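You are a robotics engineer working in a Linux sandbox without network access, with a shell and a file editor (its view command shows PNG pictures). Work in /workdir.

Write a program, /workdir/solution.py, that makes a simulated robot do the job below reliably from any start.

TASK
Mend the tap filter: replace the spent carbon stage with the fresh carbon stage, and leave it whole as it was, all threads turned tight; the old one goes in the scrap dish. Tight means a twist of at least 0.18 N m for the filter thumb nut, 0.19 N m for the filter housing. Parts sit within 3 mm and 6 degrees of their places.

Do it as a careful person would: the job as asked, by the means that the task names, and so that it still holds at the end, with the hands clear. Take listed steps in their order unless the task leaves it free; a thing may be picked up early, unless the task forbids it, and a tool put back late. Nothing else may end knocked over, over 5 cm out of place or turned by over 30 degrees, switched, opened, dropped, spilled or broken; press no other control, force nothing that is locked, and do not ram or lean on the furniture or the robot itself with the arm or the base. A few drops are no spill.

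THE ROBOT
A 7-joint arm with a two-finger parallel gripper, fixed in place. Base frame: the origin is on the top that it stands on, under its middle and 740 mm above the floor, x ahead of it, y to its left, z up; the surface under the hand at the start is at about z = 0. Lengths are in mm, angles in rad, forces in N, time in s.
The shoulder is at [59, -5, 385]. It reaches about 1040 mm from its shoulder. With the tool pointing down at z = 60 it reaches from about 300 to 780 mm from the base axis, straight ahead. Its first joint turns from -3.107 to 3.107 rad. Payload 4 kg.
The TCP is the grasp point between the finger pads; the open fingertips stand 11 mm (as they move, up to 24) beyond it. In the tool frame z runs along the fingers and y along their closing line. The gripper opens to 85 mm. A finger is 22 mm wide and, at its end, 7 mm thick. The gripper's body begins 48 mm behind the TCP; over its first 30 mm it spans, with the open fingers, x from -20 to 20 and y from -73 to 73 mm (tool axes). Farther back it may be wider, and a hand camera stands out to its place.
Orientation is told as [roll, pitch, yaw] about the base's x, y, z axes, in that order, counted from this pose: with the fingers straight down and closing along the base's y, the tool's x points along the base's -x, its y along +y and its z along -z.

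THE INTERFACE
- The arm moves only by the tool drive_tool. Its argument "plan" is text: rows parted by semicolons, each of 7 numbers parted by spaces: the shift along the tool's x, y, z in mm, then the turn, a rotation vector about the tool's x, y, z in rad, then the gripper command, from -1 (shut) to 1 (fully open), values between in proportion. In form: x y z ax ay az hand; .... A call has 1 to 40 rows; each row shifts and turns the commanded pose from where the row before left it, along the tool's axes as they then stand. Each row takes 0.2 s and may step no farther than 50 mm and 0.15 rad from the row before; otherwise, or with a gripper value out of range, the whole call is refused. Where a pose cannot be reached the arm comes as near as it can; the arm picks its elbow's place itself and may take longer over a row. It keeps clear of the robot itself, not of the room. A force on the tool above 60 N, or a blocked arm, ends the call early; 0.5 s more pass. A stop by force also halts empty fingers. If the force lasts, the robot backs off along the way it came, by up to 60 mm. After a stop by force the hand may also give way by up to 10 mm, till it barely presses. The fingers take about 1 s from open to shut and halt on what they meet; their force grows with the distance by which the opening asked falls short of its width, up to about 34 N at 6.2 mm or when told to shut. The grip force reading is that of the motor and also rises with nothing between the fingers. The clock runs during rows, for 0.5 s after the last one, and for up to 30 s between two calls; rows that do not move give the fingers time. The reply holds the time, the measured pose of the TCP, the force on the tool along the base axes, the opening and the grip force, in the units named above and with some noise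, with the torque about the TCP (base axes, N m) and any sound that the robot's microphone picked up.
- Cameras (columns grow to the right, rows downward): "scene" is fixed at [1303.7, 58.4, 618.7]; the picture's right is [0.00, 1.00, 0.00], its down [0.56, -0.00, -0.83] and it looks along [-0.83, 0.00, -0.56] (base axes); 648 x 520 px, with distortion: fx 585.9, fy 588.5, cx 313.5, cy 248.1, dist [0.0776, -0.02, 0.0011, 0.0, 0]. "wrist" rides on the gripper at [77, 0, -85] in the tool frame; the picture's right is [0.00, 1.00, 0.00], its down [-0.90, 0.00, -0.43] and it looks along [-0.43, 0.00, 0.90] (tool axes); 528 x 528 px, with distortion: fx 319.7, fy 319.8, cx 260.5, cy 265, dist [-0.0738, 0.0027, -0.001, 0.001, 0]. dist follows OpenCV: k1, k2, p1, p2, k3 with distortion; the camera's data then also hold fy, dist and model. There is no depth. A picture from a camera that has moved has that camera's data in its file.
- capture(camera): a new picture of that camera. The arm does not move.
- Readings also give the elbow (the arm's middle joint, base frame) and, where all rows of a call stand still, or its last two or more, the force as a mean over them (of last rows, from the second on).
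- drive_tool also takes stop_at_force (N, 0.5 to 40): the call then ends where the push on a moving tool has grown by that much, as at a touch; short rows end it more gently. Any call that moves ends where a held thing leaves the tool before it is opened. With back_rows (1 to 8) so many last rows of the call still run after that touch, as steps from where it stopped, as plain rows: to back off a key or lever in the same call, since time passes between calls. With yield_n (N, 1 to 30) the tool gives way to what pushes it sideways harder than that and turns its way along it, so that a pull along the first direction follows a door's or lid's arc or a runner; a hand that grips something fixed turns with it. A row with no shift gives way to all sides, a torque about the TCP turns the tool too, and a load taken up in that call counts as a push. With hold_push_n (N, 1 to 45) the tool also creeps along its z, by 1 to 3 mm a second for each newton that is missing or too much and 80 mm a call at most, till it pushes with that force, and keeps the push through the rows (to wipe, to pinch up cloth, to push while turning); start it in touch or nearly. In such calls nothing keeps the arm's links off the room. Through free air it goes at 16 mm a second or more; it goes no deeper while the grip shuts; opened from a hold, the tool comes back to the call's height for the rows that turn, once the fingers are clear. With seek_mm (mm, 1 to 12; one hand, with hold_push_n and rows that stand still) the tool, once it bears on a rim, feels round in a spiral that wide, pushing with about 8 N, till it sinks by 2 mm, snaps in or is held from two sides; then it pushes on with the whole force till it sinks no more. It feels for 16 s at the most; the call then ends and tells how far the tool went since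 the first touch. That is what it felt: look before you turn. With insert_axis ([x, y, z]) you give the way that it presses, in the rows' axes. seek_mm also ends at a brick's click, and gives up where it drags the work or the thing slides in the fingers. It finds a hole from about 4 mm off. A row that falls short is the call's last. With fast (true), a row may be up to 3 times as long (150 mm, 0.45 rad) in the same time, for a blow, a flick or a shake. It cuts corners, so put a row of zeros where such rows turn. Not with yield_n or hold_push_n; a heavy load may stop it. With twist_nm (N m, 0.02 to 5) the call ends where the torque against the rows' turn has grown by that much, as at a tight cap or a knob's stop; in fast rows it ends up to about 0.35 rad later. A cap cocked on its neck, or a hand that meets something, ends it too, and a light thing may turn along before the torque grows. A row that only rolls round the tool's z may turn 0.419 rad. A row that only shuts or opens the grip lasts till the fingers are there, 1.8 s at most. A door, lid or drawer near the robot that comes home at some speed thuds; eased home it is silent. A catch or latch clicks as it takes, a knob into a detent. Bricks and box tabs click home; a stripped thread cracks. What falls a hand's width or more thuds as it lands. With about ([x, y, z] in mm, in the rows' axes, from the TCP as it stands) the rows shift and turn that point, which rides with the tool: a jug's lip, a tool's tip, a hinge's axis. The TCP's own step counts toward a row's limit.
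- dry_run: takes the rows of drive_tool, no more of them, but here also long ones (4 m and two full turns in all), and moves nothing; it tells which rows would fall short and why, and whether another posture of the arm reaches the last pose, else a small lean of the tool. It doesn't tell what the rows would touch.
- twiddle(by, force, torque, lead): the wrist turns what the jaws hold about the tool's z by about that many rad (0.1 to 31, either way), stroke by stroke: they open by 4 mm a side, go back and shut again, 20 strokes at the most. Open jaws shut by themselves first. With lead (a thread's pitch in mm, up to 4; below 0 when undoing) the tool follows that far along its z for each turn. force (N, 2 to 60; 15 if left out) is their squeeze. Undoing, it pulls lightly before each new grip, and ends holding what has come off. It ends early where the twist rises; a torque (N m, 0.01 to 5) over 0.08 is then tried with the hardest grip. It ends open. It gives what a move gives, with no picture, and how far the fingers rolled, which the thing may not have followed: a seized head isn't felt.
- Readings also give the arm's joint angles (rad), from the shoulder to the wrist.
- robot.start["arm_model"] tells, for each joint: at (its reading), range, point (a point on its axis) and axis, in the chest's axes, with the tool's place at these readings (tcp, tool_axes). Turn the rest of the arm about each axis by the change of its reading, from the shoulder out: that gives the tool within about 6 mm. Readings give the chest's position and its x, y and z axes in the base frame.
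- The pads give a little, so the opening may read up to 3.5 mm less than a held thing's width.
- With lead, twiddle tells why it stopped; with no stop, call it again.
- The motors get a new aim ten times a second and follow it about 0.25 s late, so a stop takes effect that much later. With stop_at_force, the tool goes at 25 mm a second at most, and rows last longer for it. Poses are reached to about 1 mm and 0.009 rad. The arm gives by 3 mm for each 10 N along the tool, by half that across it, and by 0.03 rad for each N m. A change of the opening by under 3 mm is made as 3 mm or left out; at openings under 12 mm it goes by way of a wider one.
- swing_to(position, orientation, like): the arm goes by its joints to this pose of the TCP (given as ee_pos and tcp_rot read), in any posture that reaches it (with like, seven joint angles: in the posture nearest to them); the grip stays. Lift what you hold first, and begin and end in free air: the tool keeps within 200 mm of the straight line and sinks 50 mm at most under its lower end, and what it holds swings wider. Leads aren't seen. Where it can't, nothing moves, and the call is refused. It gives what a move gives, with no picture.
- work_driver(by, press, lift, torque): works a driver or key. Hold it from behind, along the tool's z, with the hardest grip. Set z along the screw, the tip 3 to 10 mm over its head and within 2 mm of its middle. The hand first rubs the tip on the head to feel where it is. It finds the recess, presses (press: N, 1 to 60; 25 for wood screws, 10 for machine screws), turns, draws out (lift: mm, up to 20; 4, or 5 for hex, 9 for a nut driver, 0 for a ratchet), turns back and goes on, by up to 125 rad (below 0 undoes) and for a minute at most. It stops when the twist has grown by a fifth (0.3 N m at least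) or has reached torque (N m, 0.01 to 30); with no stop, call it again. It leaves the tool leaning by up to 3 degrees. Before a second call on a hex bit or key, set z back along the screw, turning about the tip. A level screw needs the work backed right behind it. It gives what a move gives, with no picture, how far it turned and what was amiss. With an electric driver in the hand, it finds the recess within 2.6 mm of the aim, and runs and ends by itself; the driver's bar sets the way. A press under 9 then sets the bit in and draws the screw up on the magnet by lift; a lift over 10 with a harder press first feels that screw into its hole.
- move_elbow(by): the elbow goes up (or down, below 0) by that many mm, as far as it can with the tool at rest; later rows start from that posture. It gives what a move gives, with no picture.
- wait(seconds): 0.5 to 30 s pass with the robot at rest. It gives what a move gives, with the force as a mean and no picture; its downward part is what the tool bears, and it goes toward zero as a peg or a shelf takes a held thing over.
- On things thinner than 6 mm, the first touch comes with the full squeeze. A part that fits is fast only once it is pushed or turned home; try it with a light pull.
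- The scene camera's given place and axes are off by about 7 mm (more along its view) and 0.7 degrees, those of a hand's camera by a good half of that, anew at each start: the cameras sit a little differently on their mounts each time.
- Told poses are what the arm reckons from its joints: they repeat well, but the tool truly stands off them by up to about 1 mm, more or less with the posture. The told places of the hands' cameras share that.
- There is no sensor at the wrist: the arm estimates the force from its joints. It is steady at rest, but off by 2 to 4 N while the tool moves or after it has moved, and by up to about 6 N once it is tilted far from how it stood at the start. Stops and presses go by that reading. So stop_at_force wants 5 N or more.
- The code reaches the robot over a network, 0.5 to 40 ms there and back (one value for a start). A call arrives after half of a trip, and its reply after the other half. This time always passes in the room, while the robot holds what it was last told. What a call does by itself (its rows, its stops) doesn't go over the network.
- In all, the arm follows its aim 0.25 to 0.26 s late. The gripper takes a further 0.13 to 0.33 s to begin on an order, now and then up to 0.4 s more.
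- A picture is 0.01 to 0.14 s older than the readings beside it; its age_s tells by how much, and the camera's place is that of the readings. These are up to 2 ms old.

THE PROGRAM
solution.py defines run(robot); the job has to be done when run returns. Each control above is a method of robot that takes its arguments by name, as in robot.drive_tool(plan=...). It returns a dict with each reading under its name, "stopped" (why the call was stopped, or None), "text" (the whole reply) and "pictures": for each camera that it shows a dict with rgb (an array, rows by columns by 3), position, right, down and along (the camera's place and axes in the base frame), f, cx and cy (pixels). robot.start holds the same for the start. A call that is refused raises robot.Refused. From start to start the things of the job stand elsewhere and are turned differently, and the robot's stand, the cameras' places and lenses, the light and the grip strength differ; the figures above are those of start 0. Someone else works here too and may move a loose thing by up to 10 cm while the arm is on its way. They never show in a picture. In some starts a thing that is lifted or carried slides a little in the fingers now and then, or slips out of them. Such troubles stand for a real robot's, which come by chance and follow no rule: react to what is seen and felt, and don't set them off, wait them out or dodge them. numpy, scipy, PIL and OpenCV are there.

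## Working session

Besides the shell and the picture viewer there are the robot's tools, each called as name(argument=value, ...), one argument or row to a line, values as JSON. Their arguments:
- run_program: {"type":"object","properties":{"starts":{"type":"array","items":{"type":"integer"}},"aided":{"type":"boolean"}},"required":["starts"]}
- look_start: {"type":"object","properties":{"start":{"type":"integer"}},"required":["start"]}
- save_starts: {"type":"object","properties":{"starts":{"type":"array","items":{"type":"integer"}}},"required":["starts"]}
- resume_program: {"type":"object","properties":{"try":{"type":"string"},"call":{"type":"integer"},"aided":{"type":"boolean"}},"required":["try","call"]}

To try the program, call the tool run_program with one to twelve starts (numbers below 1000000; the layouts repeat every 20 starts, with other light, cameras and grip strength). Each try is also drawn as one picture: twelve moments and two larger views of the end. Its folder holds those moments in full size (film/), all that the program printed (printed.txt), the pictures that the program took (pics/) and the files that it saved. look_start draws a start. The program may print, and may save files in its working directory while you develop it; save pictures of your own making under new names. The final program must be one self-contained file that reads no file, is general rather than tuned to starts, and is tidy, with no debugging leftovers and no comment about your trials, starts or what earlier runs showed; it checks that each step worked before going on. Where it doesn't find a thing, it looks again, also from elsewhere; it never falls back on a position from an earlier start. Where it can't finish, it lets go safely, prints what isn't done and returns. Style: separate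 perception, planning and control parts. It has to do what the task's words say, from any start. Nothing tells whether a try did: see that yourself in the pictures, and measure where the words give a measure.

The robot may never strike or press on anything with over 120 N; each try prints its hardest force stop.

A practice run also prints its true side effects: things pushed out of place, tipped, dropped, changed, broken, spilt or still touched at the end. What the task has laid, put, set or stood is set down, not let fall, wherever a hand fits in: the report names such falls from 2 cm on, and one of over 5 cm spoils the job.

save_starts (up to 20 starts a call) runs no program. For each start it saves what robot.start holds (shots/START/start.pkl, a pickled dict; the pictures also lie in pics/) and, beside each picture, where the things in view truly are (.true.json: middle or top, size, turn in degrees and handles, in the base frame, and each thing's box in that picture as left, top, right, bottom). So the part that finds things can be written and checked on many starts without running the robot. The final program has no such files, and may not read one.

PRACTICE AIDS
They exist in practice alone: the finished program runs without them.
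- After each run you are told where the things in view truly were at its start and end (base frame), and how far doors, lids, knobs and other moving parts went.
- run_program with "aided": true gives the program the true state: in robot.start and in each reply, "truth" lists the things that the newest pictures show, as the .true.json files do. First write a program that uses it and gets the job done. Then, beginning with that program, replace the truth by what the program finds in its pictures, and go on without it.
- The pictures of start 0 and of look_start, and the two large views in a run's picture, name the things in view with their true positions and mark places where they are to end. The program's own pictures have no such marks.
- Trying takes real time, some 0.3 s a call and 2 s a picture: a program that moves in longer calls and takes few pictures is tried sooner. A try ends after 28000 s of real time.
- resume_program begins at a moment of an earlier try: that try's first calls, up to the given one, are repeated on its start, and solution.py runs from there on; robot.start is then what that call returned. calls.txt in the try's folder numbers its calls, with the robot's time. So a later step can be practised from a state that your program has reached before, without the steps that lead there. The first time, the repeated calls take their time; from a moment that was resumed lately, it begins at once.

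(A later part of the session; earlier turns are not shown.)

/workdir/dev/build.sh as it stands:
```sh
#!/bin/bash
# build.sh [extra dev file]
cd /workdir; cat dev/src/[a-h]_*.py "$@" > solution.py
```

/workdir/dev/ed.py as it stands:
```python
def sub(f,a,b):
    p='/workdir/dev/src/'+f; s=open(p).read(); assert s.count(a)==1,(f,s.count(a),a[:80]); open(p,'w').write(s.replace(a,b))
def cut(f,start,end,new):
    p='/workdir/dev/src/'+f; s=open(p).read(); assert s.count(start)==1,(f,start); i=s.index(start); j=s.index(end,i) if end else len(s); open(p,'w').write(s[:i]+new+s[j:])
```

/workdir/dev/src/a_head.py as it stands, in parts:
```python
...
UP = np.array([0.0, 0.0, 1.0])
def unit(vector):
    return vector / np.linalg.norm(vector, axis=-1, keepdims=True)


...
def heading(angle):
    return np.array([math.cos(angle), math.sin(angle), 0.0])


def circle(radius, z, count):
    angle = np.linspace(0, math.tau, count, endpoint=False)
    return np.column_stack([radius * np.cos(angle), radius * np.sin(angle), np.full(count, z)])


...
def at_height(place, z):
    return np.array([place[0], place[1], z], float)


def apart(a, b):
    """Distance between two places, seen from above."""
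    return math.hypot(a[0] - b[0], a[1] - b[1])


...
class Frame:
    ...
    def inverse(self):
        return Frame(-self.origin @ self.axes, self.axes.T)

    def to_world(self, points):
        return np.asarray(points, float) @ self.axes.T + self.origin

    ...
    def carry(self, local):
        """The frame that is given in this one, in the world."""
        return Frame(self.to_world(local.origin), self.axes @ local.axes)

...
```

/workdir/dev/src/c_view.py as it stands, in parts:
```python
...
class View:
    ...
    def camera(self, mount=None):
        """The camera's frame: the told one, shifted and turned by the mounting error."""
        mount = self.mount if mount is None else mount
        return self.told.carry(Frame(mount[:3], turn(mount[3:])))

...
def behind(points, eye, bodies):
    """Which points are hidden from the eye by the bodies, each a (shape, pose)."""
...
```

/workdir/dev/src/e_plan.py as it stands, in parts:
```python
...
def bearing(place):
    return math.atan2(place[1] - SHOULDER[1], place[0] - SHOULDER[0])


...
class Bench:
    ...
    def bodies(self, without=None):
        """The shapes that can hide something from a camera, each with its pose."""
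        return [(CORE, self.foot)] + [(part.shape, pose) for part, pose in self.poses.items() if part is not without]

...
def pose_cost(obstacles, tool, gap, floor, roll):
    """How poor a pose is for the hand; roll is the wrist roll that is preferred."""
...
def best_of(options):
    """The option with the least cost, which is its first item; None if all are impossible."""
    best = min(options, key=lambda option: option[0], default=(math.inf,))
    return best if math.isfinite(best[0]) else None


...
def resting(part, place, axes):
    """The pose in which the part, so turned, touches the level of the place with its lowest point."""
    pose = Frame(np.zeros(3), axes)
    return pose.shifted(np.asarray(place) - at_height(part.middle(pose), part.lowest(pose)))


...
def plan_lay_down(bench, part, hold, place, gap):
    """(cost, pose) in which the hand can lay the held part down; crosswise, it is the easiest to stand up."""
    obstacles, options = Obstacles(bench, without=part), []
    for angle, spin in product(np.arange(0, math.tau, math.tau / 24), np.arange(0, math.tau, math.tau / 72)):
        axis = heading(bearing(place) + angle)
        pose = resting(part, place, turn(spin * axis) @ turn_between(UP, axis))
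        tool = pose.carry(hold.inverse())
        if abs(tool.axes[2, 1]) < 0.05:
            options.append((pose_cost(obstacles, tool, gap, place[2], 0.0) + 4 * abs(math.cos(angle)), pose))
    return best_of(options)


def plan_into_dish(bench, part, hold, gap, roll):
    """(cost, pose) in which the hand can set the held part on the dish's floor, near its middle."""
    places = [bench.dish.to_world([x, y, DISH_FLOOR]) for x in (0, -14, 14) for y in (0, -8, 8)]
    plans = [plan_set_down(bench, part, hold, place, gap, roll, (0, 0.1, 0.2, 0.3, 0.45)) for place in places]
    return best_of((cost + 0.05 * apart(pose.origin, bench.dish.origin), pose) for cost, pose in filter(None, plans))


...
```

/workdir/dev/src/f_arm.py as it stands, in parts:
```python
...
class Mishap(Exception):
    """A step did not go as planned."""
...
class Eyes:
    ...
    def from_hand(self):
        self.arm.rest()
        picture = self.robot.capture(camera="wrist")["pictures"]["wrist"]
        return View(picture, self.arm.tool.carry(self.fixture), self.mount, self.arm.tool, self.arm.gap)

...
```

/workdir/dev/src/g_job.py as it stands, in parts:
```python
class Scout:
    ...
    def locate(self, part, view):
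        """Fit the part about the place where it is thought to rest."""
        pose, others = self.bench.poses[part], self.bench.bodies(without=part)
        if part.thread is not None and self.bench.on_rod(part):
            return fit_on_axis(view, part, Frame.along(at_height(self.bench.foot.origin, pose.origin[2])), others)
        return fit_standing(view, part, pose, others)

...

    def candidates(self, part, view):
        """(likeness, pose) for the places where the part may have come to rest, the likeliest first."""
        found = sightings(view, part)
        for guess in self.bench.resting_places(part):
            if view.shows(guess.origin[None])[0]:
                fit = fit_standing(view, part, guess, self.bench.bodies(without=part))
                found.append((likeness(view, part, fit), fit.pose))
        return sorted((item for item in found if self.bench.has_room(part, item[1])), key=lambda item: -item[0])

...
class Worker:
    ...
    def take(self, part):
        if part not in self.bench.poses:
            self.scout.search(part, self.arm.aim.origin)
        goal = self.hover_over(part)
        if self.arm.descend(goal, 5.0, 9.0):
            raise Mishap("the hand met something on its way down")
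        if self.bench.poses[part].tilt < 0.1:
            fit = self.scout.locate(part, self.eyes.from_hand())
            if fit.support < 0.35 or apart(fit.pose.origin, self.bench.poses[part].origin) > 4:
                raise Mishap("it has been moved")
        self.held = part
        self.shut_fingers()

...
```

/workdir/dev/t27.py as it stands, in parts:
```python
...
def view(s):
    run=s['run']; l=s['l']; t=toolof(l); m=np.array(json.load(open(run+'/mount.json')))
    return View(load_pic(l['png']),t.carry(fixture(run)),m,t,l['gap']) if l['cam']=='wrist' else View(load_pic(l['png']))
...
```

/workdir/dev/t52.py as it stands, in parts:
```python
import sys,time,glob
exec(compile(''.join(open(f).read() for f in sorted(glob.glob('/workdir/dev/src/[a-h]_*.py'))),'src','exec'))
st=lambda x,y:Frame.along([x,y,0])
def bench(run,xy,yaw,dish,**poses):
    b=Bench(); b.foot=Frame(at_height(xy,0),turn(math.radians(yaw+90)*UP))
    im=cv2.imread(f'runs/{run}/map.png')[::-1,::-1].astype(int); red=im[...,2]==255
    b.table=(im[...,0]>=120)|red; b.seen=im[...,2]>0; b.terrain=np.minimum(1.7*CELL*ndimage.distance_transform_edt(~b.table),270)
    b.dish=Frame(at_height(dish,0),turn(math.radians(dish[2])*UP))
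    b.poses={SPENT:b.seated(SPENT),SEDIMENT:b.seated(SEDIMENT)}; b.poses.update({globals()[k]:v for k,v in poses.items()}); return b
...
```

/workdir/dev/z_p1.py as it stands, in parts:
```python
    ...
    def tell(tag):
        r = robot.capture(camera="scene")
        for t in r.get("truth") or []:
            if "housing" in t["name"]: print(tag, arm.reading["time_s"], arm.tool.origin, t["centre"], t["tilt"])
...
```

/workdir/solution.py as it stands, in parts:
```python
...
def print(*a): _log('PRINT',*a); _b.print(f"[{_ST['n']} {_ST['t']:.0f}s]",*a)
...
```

View /tmp/v.png

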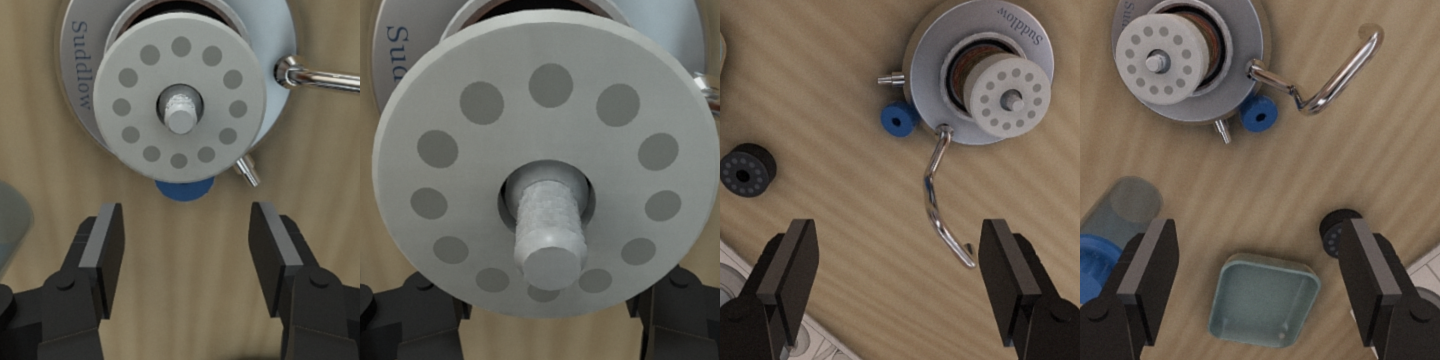

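```bash
cd /workdir; python3 - <<'EOF'
import sys; sys.path.insert(0,'/workdir/dev')
from ed import *
cut('e_plan.py','''    for angle, spin in product(np.arange(0, math.tau, math.tau / 24), np.arange(0, math.tau, math.tau / 72)):''','''def plan_into_dish''','''    closing = unit(at_height(hold.axes[1], 0))      # the fingers' closing line in the part's frame; it is kept level
    own_axes = np.column_stack([closing, np.cross(UP, closing), UP])
    for angle, side in product(np.arange(0, math.tau, math.tau / 24), (-1, 1)):
        axis = heading(bearing(place) + angle)
        level = side * np.cross(UP, axis)
        pose = resting(part, place, np.column_stack([level, np.cross(axis, level), axis]) @ own_axes.T)
        cost = pose_cost(obstacles, pose.carry(hold.inverse()), gap, place[2], 0.0)
        options.append((cost + 4 * abs(math.cos(angle)), pose))
    return best_of(options)


''')
sub('g_job.py','''        if self.bench.poses[part].tilt < 0.1:
            fit = self.scout.locate(part, self.eyes.from_hand())
            if fit.support < 0.35 or apart(fit.pose.origin, self.bench.poses[part].origin) > 4:
                raise Mishap("it has been moved")
''','''        if self.bench.poses[part].tilt < 0.1 and self.scout.has_moved(part, self.eyes.from_hand()):
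            raise Mishap("it has been moved")
''')
sub('g_job.py','''    def candidates(self, part, view):''','''    def has_moved(self, part, view):
        """Whether the part has left its place. If other things hide that place, the view doesn't tell."""
        pose, fit = self.bench.poses[part], self.locate(part, view)
        patch = pose.to_world(circle(*part.patch, 12))
        if behind(patch, view.camera().origin, self.bench.bodies(without=part)).mean() > 0.5:
            return False
        return fit.support < 0.35 or apart(fit.pose.origin, pose.origin) > 4

    def candidates(self, part, view):''')
EOF
awk 'length>120' dev/src/*.py; python3 dev/t52.py | head -4 | cut -c1-150; python3 dev/t51.py | grep -A1 -E '^(539|546|521)' | cut -c1-150; dev/build.sh dev/z_dev.py dev/z_drop.py dev/z_drop_h.py
```

```text
521 0 (array([0.64, 0.17, 0.  ]), -1.6, Grip(height=-1.5, depth=14.5, width=31.2)) 0.9s
    -> [594. 169.  15.] 1.57
521 0.1 (array([0.62, 0.23, 0.  ]), -1.5, Grip(height=-1.5, depth=14.5, width=31.2)) 0.9s
    -> [594. 169.  15.] 1.57
539 (array([0., 0., 0.]), 1.8, Grip(height=5, depth=15, width=31.2)) 0.5s fresh carbon stage
    -> [ 376. -364.   15.] 3.14
--
546 (array([0.64, 0.17, 0.  ]), -1.5, Grip(height=-1.5, depth=14.5, width=31.2)) 0.7s fresh carbon stage
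    -> [517. 231.  15.] 1.57
521 (array([0.64, 0.17, 0.  ]), -1.6, Grip(height=-1.5, depth=14.5, width=31.2)) 0.6s fresh carbon stage
    -> [578. 125.  15.] 1.57
```

run_program(
  starts=[560,563,566,569,572,577],
  aided=true,
)

```text
start 560: the program ran to its end; ended at 2046 s after 1332 calls; force stops 0; side effects: none; picture: runs/042_start560/film.png
truly, at the start (base frame, mm): filter foot middle [514.0, 173.0, 62.0], turned -48.0 degrees; mineral stage middle [495.0, 161.0, 36.0], turned -48.0 degrees; fresh carbon stage middle [672.0, -2.0, 12.0], turned -101.0 degrees; sediment stage middle [495.0, 161.0, 84.0], turned -48.0 degrees; filter housing middle [495.0, 161.0, 83.0], turned -48.0 degrees; spent carbon stage middle [495.0, 161.0, 60.0], turned -48.0 degrees; filter scrap top [758.0, 174.0, 5.0], turned -36.0 degrees; leaflet middle [577.0, 444.0, 133.0], turned 9.0 degrees
truly, at the end (base frame, mm): filter foot middle [514.0, 173.0, 62.0], turned -48.0 degrees; mineral stage middle [495.0, 161.0, 36.0], turned -48.0 degrees; fresh carbon stage middle [672.0, -2.0, 12.0], turned -101.0 degrees; sediment stage middle [495.0, 161.0, 84.0], turned -48.0 degrees; filter thumb nut middle [495.0, 161.0, 103.0], turned -48.0 degrees; filter housing middle [132.0, 82.0, 29.0], turned 94.0 degrees; spent carbon stage middle [495.0, 161.0, 60.0], turned -48.0 degrees; filter scrap top [758.0, 174.0, 5.0], turned -36.0 degrees; scrap dish middle [758.0, 174.0, 13.0], turned -36.0 degrees; leaflet middle [577.0, 444.0, 133.0], turned 9.0 degrees
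[91 129s] DROP housing at 61 -> 371 z 29 tilt 90
[91 129s] Housing: dropped.
[712 1088s] Housing: the housing is nowhere to be seen.
[1330 2043s] Housing: the housing is nowhere to be seen.
[1332 2046s] FAILED too many mishaps with the housing

start 563: the program ran to its end; ended at 531 s after 400 calls; force stops 0; side effects: none; picture: runs/042_start563/film.png
truly, at the start (base frame, mm): filter foot middle [439.0, -152.0, 62.0], turned 164.0 degrees; mineral stage middle [448.0, -132.0, 36.0], turned 164.0 degrees; fresh carbon stage middle [551.0, 7.0, 12.0], turned -152.0 degrees; sediment stage middle [448.0, -132.0, 84.0], turned 164.0 degrees; filter thumb nut middle [448.0, -132.0, 103.0], turned 164.0 degrees; filter housing middle [448.0, -132.0, 83.0], turned 164.0 degrees; spent carbon stage middle [448.0, -132.0, 60.0], turned 164.0 degrees; filter scrap top [364.0, 96.0, 5.0], turned 139.0 degrees; leaflet middle [313.0, -360.0, 133.0], turned 136.0 degrees; scrap dish middle [364.0, 96.0, 13.0], turned 139.0 degrees
truly, at the end (base frame, mm): filter foot middle [439.0, -152.0, 62.0], turned 164.0 degrees; mineral stage middle [448.0, -132.0, 36.0], turned 164.0 degrees; fresh carbon stage middle [551.0, 7.0, 12.0], turned -152.0 degrees; sediment stage middle [448.0, -132.0, 84.0], turned 164.0 degrees; filter thumb nut middle [448.0, -132.0, 103.0], turned 164.0 degrees; filter housing middle [613.0, -140.0, 59.0], turned -84.0 degrees; spent carbon stage middle [448.0, -132.0, 60.0], turned 164.0 degrees; filter scrap top [364.0, 96.0, 5.0], turned 139.0 degrees; leaflet middle [313.0, -360.0, 133.0], turned 136.0 degrees; scrap dish middle [364.0, 96.0, 13.0], turned 139.0 degrees
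[89 123s] DROP housing at 77 -> 154 z 30 tilt 90
[89 123s] Housing: dropped.
[153 211s] parked
[171 232s] DROP housing at 1 -> 28 z 135 tilt 28
[171 232s] Housing: dropped.
[234 313s] parked
[252 332s] DROP housing at 94 -> 157 z 30 tilt 90
[252 332s] Housing: dropped.
[318 424s] parked
[336 443s] DROP housing at 93 -> 168 z 30 tilt 90
[336 443s] Housing: dropped.
[400 531s] parked

start 566: the program ran to its end; ended at 813 s after 576 calls; force stops 0; side effects: filter housing was dropped, not set down; picture: runs/042_start566/film.png
truly, at the start (base frame, mm): filter foot middle [496.0, 72.0, 62.0], turned 104.0 degrees; mineral stage middle [519.0, 74.0, 36.0], turned 104.0 degrees; fresh carbon stage middle [667.0, 235.0, 12.0], turned -37.0 degrees; sediment stage middle [519.0, 74.0, 84.0], turned 104.0 degrees; filter thumb nut middle [519.0, 74.0, 103.0], turned 104.0 degrees; filter housing middle [519.0, 74.0, 83.0], turned 104.0 degrees; spent carbon stage middle [519.0, 74.0, 60.0], turned 104.0 degrees; filter scrap top [704.0, 406.0, 5.0], turned 25.0 degrees; leaflet middle [361.0, 345.0, 133.0], turned 48.0 degrees; scrap dish middle [704.0, 406.0, 13.0], turned 25.0 degrees
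truly, at the end (base frame, mm): filter foot middle [496.0, 72.0, 62.0], turned 104.0 degrees; mineral stage middle [519.0, 75.0, 36.0], turned 104.0 degrees; fresh carbon stage middle [667.0, 235.0, 12.0], turned -37.0 degrees; sediment stage middle [519.0, 75.0, 84.0], turned 104.0 degrees; filter thumb nut middle [519.0, 75.0, 103.0], turned 104.0 degrees; filter housing middle [416.0, -103.0, 59.0], turned -99.0 degrees; spent carbon stage middle [519.0, 75.0, 60.0], turned 104.0 degrees; filter scrap top [704.0, 406.0, 5.0], turned 25.0 degrees
[88 135s] DROP housing at 78 -> 155 z 30 tilt 90
[88 135s] Housing: dropped.
[145 214s] Housing: stopped in row 1: the held thing left the tool; the commanded pose is now the measured one.
[234 340s] parked
[252 362s] DROP housing at 12 -> 282 z 30 tilt 90
[252 362s] Housing: dropped.
[318 456s] parked
[336 478s] DROP housing at 25 -> 315 z 30 tilt 90
[336 478s] Housing: dropped.
[494 709s] parked
[512 731s] DROP housing at 0 -> 28 z 135 tilt 30
[512 731s] Housing: dropped.
[576 813s] parked

start 569: the program ran to its end; ended at 617 s after 443 calls; force stops 0; side effects: filter housing was dropped, not set down; picture: runs/042_start569/film.png
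truly, at the start (base frame, mm): filter foot middle [605.0, -190.0, 62.0], turned 141.0 degrees; mineral stage middle [622.0, -175.0, 36.0], turned 141.0 degrees; fresh carbon stage middle [401.0, -236.0, 12.0], turned -51.0 degrees; sediment stage middle [622.0, -175.0, 84.0], turned 141.0 degrees; filter housing middle [622.0, -175.0, 83.0], turned 141.0 degrees; spent carbon stage middle [622.0, -175.0, 60.0], turned 141.0 degrees; filter scrap top [345.0, -121.0, 5.0], turned 144.0 degrees; leaflet middle [288.0, -442.0, 133.0], turned 117.0 degrees; scrap dish middle [345.0, -121.0, 13.0], turned 144.0 degrees
truly, at the end (base frame, mm): filter foot middle [606.0, -190.0, 62.0], turned 142.0 degrees; mineral stage middle [623.0, -175.0, 36.0], turned 142.0 degrees; fresh carbon stage middle [401.0, -236.0, 12.0], turned -51.0 degrees; sediment stage middle [623.0, -175.0, 84.0], turned 142.0 degrees; filter thumb nut middle [623.0, -175.0, 103.0], turned 142.0 degrees; filter housing middle [508.0, -52.0, 59.0], turned 113.0 degrees; spent carbon stage middle [623.0, -175.0, 60.0], turned 142.0 degrees; filter scrap top [334.0, -122.0, 5.0], turned 143.0 degrees; scrap dish middle [334.0, -122.0, 13.0], turned 143.0 degrees
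[94 135s] DROP housing at 66 -> 143 z 30 tilt 90
[94 135s] Housing: dropped.
[159 226s] parked
[177 247s] DROP housing at 1 -> 164 z 29 tilt 90
[177 247s] Housing: dropped.
[209 299s] Housing: stopped in row 2: the held thing left the tool; the commanded pose is now the measured one.
[275 394s] parked
[293 414s] DROP housing at 58 -> 136 z 30 tilt 90
[293 414s] Housing: dropped.
[360 506s] parked
[378 524s] DROP housing at 12 -> 134 z 30 tilt 90
[378 524s] Housing: dropped.
[443 617s] parked

start 572: the program ran to its end; ended at 672 s after 473 calls; force stops 0; side effects: filter housing was dropped, not set down; picture: runs/042_start572/film.png
truly, at the start (base frame, mm): filter foot middle [523.0, 227.0, 62.0], turned -7.0 degrees; mineral stage middle [516.0, 205.0, 36.0], turned -7.0 degrees; fresh carbon stage middle [713.0, 83.0, 12.0], turned 40.0 degrees; sediment stage middle [516.0, 205.0, 84.0], turned -7.0 degrees; filter housing middle [516.0, 205.0, 83.0], turned -7.0 degrees; spent carbon stage middle [516.0, 205.0, 60.0], turned -7.0 degrees; filter scrap top [738.0, 275.0, 5.0], turned -24.0 degrees; scrap dish middle [738.0, 275.0, 13.0], turned -24.0 degrees
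truly, at the end (base frame, mm): filter foot middle [523.0, 227.0, 62.0], turned -7.0 degrees; mineral stage middle [516.0, 205.0, 36.0], turned -7.0 degrees; fresh carbon stage middle [713.0, 83.0, 12.0], turned 40.0 degrees; sediment stage middle [516.0, 205.0, 84.0], turned -7.0 degrees; filter thumb nut middle [516.0, 205.0, 103.0], turned -7.0 degrees; filter housing middle [368.0, 280.0, 59.0], turned -34.0 degrees; spent carbon stage middle [516.0, 205.0, 60.0], turned -7.0 degrees; filter scrap top [738.0, 275.0, 5.0], turned -24.0 degrees; scrap dish middle [738.0, 275.0, 13.0], turned -24.0 degrees
[93 132s] DROP housing at 97 -> 185 z 30 tilt 90
[93 132s] Housing: dropped.
[158 227s] parked
[176 247s] DROP housing at 24 -> 97 z 40 tilt 109
[176 247s] Housing: dropped.
[306 443s] parked
[324 464s] DROP housing at 0 -> 89 z 41 tilt 112
[324 464s] Housing: dropped.
[390 556s] parked
[408 576s] DROP housing at 47 -> 143 z 30 tilt 90
[408 576s] Housing: dropped.
[473 672s] parked

start 577: the program ran to its end; ended at 534 s after 401 calls; force stops 0; side effects: none; picture: runs/042_start577/film.png
truly, at the start (base frame, mm): filter foot middle [302.0, 373.0, 62.0], turned 54.0 degrees; mineral stage middle [318.0, 356.0, 36.0], turned 54.0 degrees; fresh carbon stage middle [408.0, 462.0, 12.0], turned -162.0 degrees; sediment stage middle [318.0, 356.0, 84.0], turned 54.0 degrees; filter thumb nut middle [318.0, 356.0, 103.0], turned 54.0 degrees; filter housing middle [318.0, 356.0, 83.0], turned 54.0 degrees; spent carbon stage middle [318.0, 356.0, 60.0], turned 54.0 degrees; filter scrap top [553.0, 597.0, 5.0], turned 21.0 degrees; leaflet middle [268.0, 686.0, 133.0], turned 53.0 degrees; scrap dish middle [553.0, 597.0, 13.0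], turned 21.0 degrees
truly, at the end (base frame, mm): filter foot middle [302.0, 373.0, 62.0], turned 54.0 degrees; mineral stage middle [318.0, 356.0, 36.0], turned 54.0 degrees; fresh carbon stage middle [408.0, 462.0, 12.0], turned -162.0 degrees; sediment stage middle [318.0, 356.0, 84.0], turned 54.0 degrees; filter thumb nut middle [318.0, 356.0, 103.0], turned 54.0 degrees; filter housing middle [484.0, 365.0, 59.0], turned -102.0 degrees; spent carbon stage middle [318.0, 356.0, 60.0], turned 54.0 degrees; filter scrap top [553.0, 597.0, 5.0], turned 21.0 degrees; scrap dish middle [553.0, 597.0, 13.0], turned 21.0 degrees; leaflet middle [268.0, 686.0, 133.0], turned 53.0 degrees
[90 130s] DROP housing at 23 -> 28 z 135 tilt 29
[90 130s] Housing: dropped.
[160 223s] parked
[178 243s] DROP housing at 42 -> 101 z 40 tilt 108
[178 243s] Housing: dropped.
[244 338s] parked
[262 358s] DROP housing at 87 -> 101 z 59 tilt 0
[262 358s] Housing: dropped.
[294 394s] parked
[312 415s] DROP housing at 75 -> 191 z 30 tilt 90
[312 415s] Housing: dropped.
[401 534s] parked
```

```bash
cd /workdir; dev/build.sh; python3 -c "import solution; print('ok')"; wc -l solution.py; awk 'length>120' solution.py | wc -l; grep -n -i -E "truth|open\(|imwrite|pickle|debug|trial|earlier run|start [0-9]" solution.py | head
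```

```text
ok
1767 solution.py
0
443:        def residuals(trial):
444:            miss = misses(trial, marks) / (0.3 * reach)
445:            return np.concatenate([np.sqrt(weight * np.log1p(miss ** 2)) * np.sign(miss), trial])
1447:                self.lower_and_open()
1456:    def lower_and_open(self):
```

```bash
cd /workdir; sed -n 1,420p solution.py
```

```text
"""Replace the spent carbon stage of the tap filter and close the filter again.

The file has four parts: what is known of the things, perception, planning and
control. The job at the end of the file puts them together. Lengths are in mm,
angles in rad, in the robot's base frame.
"""
import math
from contextlib import suppress
from dataclasses import dataclass
from functools import lru_cache, partial
from itertools import chain, product

import cv2
import numpy as np
from scipy import ndimage
from scipy.optimize import least_squares
from scipy.spatial.transform import Rotation

UP = np.array([0.0, 0.0, 1.0])


def unit(vector):
    return vector / np.linalg.norm(vector, axis=-1, keepdims=True)


def turn(rotation_vector):
    return Rotation.from_rotvec(rotation_vector).as_matrix()


def turn_between(a, b):
    """The shortest rotation that takes the direction a to the direction b."""
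    normal = np.cross(a, b)
    size = np.linalg.norm(normal)
    if size < 1e-9:
        return np.eye(3) if a @ b > 0 else turn([math.pi, 0, 0])
    return turn(normal / size * math.atan2(size, a @ b))


def wrap(angle):
    return (angle + math.pi) % math.tau - math.pi


def heading(angle):
    return np.array([math.cos(angle), math.sin(angle), 0.0])


def circle(radius, z, count):
    angle = np.linspace(0, math.tau, count, endpoint=False)
    return np.column_stack([radius * np.cos(angle), radius * np.sin(angle), np.full(count, z)])


def dots_along(corners, spacing):
    """Evenly spaced points on the line through these corners."""
    corners = np.asarray(corners, float)
    return np.vstack([np.linspace(a, b, math.ceil(np.linalg.norm(b - a) / spacing) + 1)
                      for a, b in zip(corners, corners[1:])])


def at_height(place, z):
    return np.array([place[0], place[1], z], float)


def apart(a, b):
    """Distance between two places, seen from above."""
    return math.hypot(a[0] - b[0], a[1] - b[1])


@dataclass
class Frame:
    """A position with three axes (the columns of axes)."""
    origin: np.ndarray
    axes: np.ndarray

    @classmethod
    def along(cls, origin, axis=UP):
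        return cls(np.array(origin, float), turn_between(UP, axis))

    @property
    def axis(self):
        return self.axes[:, 2]

    @property
    def tilt(self):
        return math.acos(np.clip(self.axis[2], -1, 1))

    def shifted(self, shift):
        return Frame(self.origin + shift, self.axes)

    def turned(self, rotation_vector, pivot):
        rotation = turn(rotation_vector)
        return Frame(pivot + rotation @ (self.origin - pivot), rotation @ self.axes)

    def inverse(self):
        return Frame(-self.origin @ self.axes, self.axes.T)

    def to_world(self, points):
        return np.asarray(points, float) @ self.axes.T + self.origin

    def to_local(self, points):
        return (np.asarray(points, float) - self.origin) @ self.axes

    def carry(self, local):
        """The frame that is given in this one, in the world."""
        return Frame(self.to_world(local.origin), self.axes @ local.axes)

    def relate(self, other):
        """The other frame, given in this one."""
        return self.inverse().carry(other)


# ----------------------------------------------------------------------------
# What is known of the things
# ----------------------------------------------------------------------------

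@dataclass(frozen=True)
class Shape:
    """A round body. Its frame lies in the middle of its underside, z along its axis."""
    solids: tuple       # (radius, low, high): cylinders that fill it
    rings: tuple        # (radius, z): circular edges
    walls: tuple = ()   # (radius, low, high): sides that show as straight edges

    @property
    def radius(self):
        return max(radius for radius, _, _ in self.solids)

    @property
    def height(self):
        return max(high for _, _, high in self.solids)

    def corners(self):
        return np.vstack([circle(radius, z, 24) for radius, *ends in self.solids for z in ends])

    def contains(self, points, margin):
        """Which of the points lie in the body, grown by the margin."""
        distance, z = np.hypot(points[..., 0], points[..., 1]), points[..., 2]
        return np.any([(distance < radius + margin) & (z > low - margin) & (z < high + margin)
                       for radius, low, high in self.solids], axis=0)


@dataclass(frozen=True)
class Grip:
    height: float       # of the gripped point on the part's axis
    depth: float        # how far that point lies beyond the TCP
    width: float        # the opening that the fingers then read

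    @property
    def opening(self):
        return self.width + 19

    @property
    def release_gap(self):
        return self.width + 13


@dataclass(frozen=True)
class Thread:
    pitch: float
    turn: float         # from where it takes to where it is tight

    def rise(self, angle):
        return self.pitch * angle / math.tau


@dataclass(frozen=True)
class Part:
    name: str
    shape: Shape
    colour: tuple
    patch: tuple        # (radius, z) of a circle within the coloured portion
    seat: float         # height of its underside in the closed filter
    end_grip: Grip
    side_grips: tuple   # for when it lies, the handiest first
    head_grips: tuple = ()      # for when it stands on its head
    thread: Thread = None

    def grips(self, pose):
        return [self.end_grip] if pose.tilt < 0.8 else self.side_grips if pose.tilt < 2.6 else self.head_grips

    def middle(self, pose):
        return pose.to_world(self.shape.height / 2 * UP)

    def lowest(self, pose):
        return pose.to_world(self.shape.corners())[:, 2].min()

    def highest(self, pose):
        return pose.to_world(self.shape.corners())[:, 2].max()


# Limits of log(red / green), log(blue / green) and log(brightness), counted from the table's wood.
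USUAL_WOOD = (0.15, -0.23, 4.85)
WOOD = ((-0.045, 0.03), (-0.07, 0.03), (-0.8, 0.45))
BLUE = ((-1.6, -0.23), (0.39, 1.5), (-2.0, 0.6))
TEAL = ((-0.42, -0.185), (0.1, 0.33), (-0.7, 0.5))
BLACK = ((-0.3, -0.02), (0.1, 0.42), (-2.6, -0.45))
WHITE = ((-0.2, -0.02), (0.08, 0.32), (-0.15, 0.9))
OLIVE = ((-0.03, 0.25), (-0.5, -0.07), (-1.6, -0.2))

STAGE = Shape(solids=((24, 0.5, 22.5), (22.5, 0, 24)),
              rings=((24.3, 22.7), (6.7, 24), (24.3, 0.3), (6.7, 0)), walls=((24.4, 1, 22),))
STAGE_GRIP = Grip(14, 12, 47.7)
NUT_GRIP = Grip(9, 16, 31.2)
BODY_GRIPS = tuple(Grip(height, 12, 59) for height in (72, 86, 55, 35, 18))
FRESH = Part("fresh carbon stage", STAGE, BLACK, (11, 20), 48, STAGE_GRIP, (STAGE_GRIP,))
SPENT = Part("spent carbon stage", STAGE, OLIVE, (11, 20), 48, STAGE_GRIP, (STAGE_GRIP,))
SEDIMENT = Part("sediment stage", STAGE, WHITE, (11, 20), 72, STAGE_GRIP, (STAGE_GRIP,))
NUT = Part("thumb nut",
           Shape(solids=((15.2, 3.6, 14), (14.8, 14, 15), (10.8, 0, 4)),
                 rings=((15.1, 14.9), (4.35, 15), (15.3, 3.6), (10.8, 0), (4.35, 0)), walls=((15.5, 3, 15),)),
           BLUE, (10, 12), 96, NUT_GRIP, (NUT_GRIP,), (Grip(5, 15, 31.2), Grip(-1.5, 14.5, 31.2)), Thread(1.25, 37.7))
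HOUSING = Part("housing",
               Shape(solids=((29.5, 0, 97), (27, 97, 101), (16.6, 101, 117)),
                     rings=((16.75, 117.3), (29.8, 96.8), (27, 0)), walls=((29.8, 8, 95), (18.2, 103, 117))),
               BLUE, (11, 108), 24, Grip(110, 15, 36), BODY_GRIPS, BODY_GRIPS, Thread(3.0, 12.6))

FOOT = Shape(solids=((58, 0, 22),), rings=((58.5, 22), (35.25, 31.5), (31.75, 31)))
CLOSED_FILTER = Part("filter",
                     Shape(solids=FOOT.solids + tuple((radius, low + HOUSING.seat, high + HOUSING.seat)
                                                      for radius, low, high in HOUSING.shape.solids),
                           rings=((16.75, 141.3), (29.8, 120.9), (58.5, 22))),
                     BLUE, (20, 123), 0, HOUSING.end_grip, ())
MINERAL_TOP = 48
ROD_TOP = 108
CORE = Shape(solids=((24, 22, MINERAL_TOP), (5, 22, 95), (3.5, 22, ROD_TOP)), rings=())
# Middle lines of the two pipes, in the foot's frame, whose x points to the spout.
SPOUT = ((54, 0, 22), (81, 0, 55), (84, 0, 108), (87, 6, 119), (102, 42, 118), (104, 47, 96))
INLET = ((34, -50, 16), (46, -68, 16))
DISH_HALF_SIZE = (65, 55)
DISH_FLOOR, DISH_RIM = 5, 25

SHOULDER = np.array([60.0, 0.0, 385.0])
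UPPER_ARM, FOREARM, WRIST_BEHIND_TCP = 421, 314, 310
WRIST_REACH = (265, 722)
WIDEST_GAP = 85
POINTING_DOWN = np.diag([-1.0, 1.0, -1.0])


def finger_boxes(gap):
    """Boxes (low corner, high corner) in the tool's frame that cover the fingers."""
    tip = np.interp(gap, [0, 35, 48, 60, 72, 85], [24, 22.5, 21, 19, 16, 11])
    heel = np.interp(gap, [0, 85], [48, 33])
    boxes = []
    for side in (-1, 1):
        for half_x, near, far, back, front in ((11.5, 0, 8, -18, tip), (15, 5, 16, -30, tip - 4),
                                               (21, 2, heel, -75, tip - 35)):
            low, high = sorted((side * (gap / 2 + near), side * (gap / 2 + far)))
            boxes.append(((-half_x, low, back), (half_x, high, front)))
    return boxes


PALM_BOX = ((-24, -75, -80), (24, 75, -46))
WRIST_BOXES = (((-42, -48, -360), (42, 48, -78)),
               ((50, -28, -130), (103, 28, -62)),
               ((-60, -28, -145), (-40, 28, -106)))


# ----------------------------------------------------------------------------
# Perception
# ----------------------------------------------------------------------------

EDGE_STRENGTH = 0.05


def camera_frame(picture):
    return Frame(np.array(picture["position"], float),
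                 np.array([picture["right"], picture["down"], picture["along"]], float).T)


class View:
    """One picture, with its camera's geometry and its colours relative to the table."""

    def __init__(self, picture, told=None, mount=None, tool=None, gap=None):
        self.told = told or camera_frame(picture)
        self.mount = np.zeros(6) if mount is None else mount
        self.tool, self.gap = tool, gap
        self.focal = np.array([picture["f"], picture.get("fy", picture["f"])], float)
        self.centre = np.array([picture["cx"], picture["cy"]], float)
        self.distortion = np.array(picture.get("dist", np.zeros(5)), float)
        rgb = np.asarray(picture["rgb"], np.float32)
        self.size = np.array(rgb.shape[1::-1])
        self.smooth = cv2.GaussianBlur(rgb, (0, 0), 0.8)
        self.colour = self._colours()

    def camera(self, mount=None):
        """The camera's frame: the told one, shifted and turned by the mounting error."""
        mount = self.mount if mount is None else mount
        return self.told.carry(Frame(mount[:3], turn(mount[3:])))

    def project(self, points, mount=None):
        local = self.camera(mount).to_local(points)
        flat = np.clip(local[..., :2] / np.maximum(local[..., 2:], 1.0), -1.6, 1.6)
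        x, y = flat[..., 0], flat[..., 1]
        k1, k2, p1, p2, k3 = self.distortion
        r2 = x * x + y * y
        radial = 1 + r2 * (k1 + r2 * (k2 + r2 * k3))
        bent = np.stack([x * radial + 2 * p1 * x * y + p2 * (r2 + 2 * x * x),
                         y * radial + p1 * (r2 + 2 * y * y) + 2 * p2 * x * y], -1)
        return bent * self.focal + self.centre

    def scale_at(self, point):
        """Pixels to the millimetre at that point."""
        return self.focal[0] / max(self.camera().to_local(point)[2], 1.0)

    def shows(self, points, margin=3):
        """Which points lie in the picture and are not behind the gripper."""
        pixels = self.project(points)
        shown = np.all((pixels >= margin) & (pixels < self.size - margin), axis=-1)
        if self.tool is None:
            return shown
        eye = self.tool.to_local(self.camera().origin)
        way = self.tool.to_local(points[shown]) - eye
        way[np.abs(way) < 1e-6] = 1e-6
        hidden = np.zeros(len(way), bool)
        for low, high in np.array([PALM_BOX, *finger_boxes(self.gap)]):
            a, b = (low - 1 - eye) / way, (high + 1 - eye) / way
            enter, leave = np.minimum(a, b).max(-1), np.maximum(a, b).min(-1)
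            hidden |= (enter < leave) & (enter < 1) & (leave > 0)
        shown[shown] = ~hidden
        return shown

    def sees(self, colour, points):
        """Which of the points show that colour."""
        pixels = np.clip(np.rint(self.project(points)).astype(int), 0, self.size - 1)
        found = self.colour[pixels[..., 1], pixels[..., 0]]
        low, high = np.array(colour, np.float32).T
        return np.all((found >= low) & (found <= high), axis=-1)

    def _colours(self):
        """Red over green, blue over green and brightness, as logarithms counted from the wood's."""
        log = np.log(cv2.GaussianBlur(self.smooth, (0, 0), 0.9) + 4)
        colour = np.dstack([log[..., 0] - log[..., 1], log[..., 2] - log[..., 1], log.mean(-1)])
        sample = colour[::5, ::5].reshape(-1, 3)
        sample = sample[(sample[:, 0] > 0) & (sample[:, 1] < -0.1) & (sample[:, 2] > 3.8)]
        if len(sample) < 100:
            return colour - np.array(USUAL_WOOD, np.float32)
        # Wood is the yellowest large surface: walls and floor are redder.
        yellowness = -sample[:, 1] - 0.5 * sample[:, 0]
        wood = np.median(sample[yellowness >= np.percentile(yellowness, 70)], axis=0)
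        for _ in range(4):
            near = np.linalg.norm(sample[:, :2] - wood[:2], axis=1) < 0.04
            wood = np.median(sample[near], axis=0) if near.any() else wood
        return colour - wood


def behind(points, eye, bodies):
    """Which points are hidden from the eye by the bodies, each a (shape, pose)."""
    steps = np.arange(1.0, 130.0, 2.5)[:, None, None]
    samples = points + steps * unit(eye - points)
    hidden = np.zeros(len(points), bool)
    for shape, pose in bodies:
        hidden |= shape.contains(pose.to_local(samples), -0.25).any(axis=0)
    return hidden


def outline(view, shape, pose, others=()):
    """Visible points on the shape's edges (in its own frame) and their normals in the picture."""
    eye = view.camera().origin
    points, tangents = [], []
    for radius, z in shape.rings:
        points.append(circle(radius, z, int(np.clip(3 * radius, 20, 90))))
        tangents.append(np.cross(UP, points[-1]) / radius)
    x, y, _ = pose.to_local(eye)
    for radius, low, high in shape.walls:
        if math.hypot(x, y) > 2 * radius:
            z = np.arange(low + 2, high - 1, 2.5)
            for side in (-1, 1):
                angle = math.atan2(y, x) + side * math.acos(radius / math.hypot(x, y))
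                points.append(radius * heading(angle) + z[:, None] * UP)
                tangents.append(np.tile(UP, (len(z), 1)))
    points, tangents = np.vstack(points), np.vstack(tangents)
    world = pose.to_world(points)
    keep = view.shows(world, margin=6) & ~behind(world, eye, [(shape, pose), *others])
    along = unit(view.project(pose.to_world(points + 0.2 * tangents)) - view.project(world) + 1e-9)
    return points[keep], np.column_stack([-along[keep, 1], along[keep, 0]])


def find_edges(view, pixels, normals, reach):
    """For each pixel: the offset of the best colour edge along its normal, and the edge's strength."""
    step = 0.5
    offsets = np.arange(-reach - 1.5, reach + 1.51, step)
    profile = 0
    for aside in (-1.2, 0.0, 1.2):
        start = pixels + aside * np.column_stack([normals[:, 1], -normals[:, 0]])
        grid = (start[:, None] + offsets[:, None] * normals[:, None]).astype(np.float32)
        profile = profile + cv2.remap(view.smooth, grid[..., 0], grid[..., 1], cv2.INTER_CUBIC,
                                      borderMode=cv2.BORDER_REPLICATE) / 3
    level = profile.mean(axis=(1, 2))[:, None] + 40
    strength = np.linalg.norm(profile[:, 2:] - profile[:, :-2], axis=-1) / level
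    before, here, after = strength[:, :-2], strength[:, 1:-1], strength[:, 2:]
    offsets = offsets[2:-2]
    worth = np.where((here >= before) & (here > after), here, 0) * np.exp(-0.5 * (offsets / reach) ** 2)
    rows, best = np.arange(len(pixels)), worth.argmax(1)
    a, b, c = before[rows, best], here[rows, best], after[rows, best]
    fine = np.clip(0.5 * (a - c) / np.minimum(a - 2 * b + c, -1e-6), -0.5, 0.5)
    return offsets[best] + fine * step, np.where(worth[rows, best] > 0, b, 0)


@dataclass
class Fit:
    pose: Frame
    support: float      # share of the outline that lies on edges of the pictures
    mount: np.ndarray


def fit_shape(views, shape, pose, spread, axes=np.eye(3), others=(), mount_spread=None,
              reaches=(4.0, 2.5, 1.5, 1.5)):
    """Pull the shape's outline onto the pictures' edges.

    spread tells how far the pose may be off: three shifts and three turns along the
    given axes, 0 where it is fixed. With mount_spread the hand camera's mounting
    error is fitted too.
    """
    spread = np.concatenate([spread, np.zeros(6) if mount_spread is None else mount_spread])
    free = np.flatnonzero(spread)
    mount = views[0].mount.copy()

    def unpack(values):
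        change = np.zeros(12)
        change[free] = values * spread[free]
        moved = Frame(pose.origin + axes @ change[:3], turn(axes @ change[3:6]) @ pose.axes)
        return moved, None if mount_spread is None else mount + change[6:]
```

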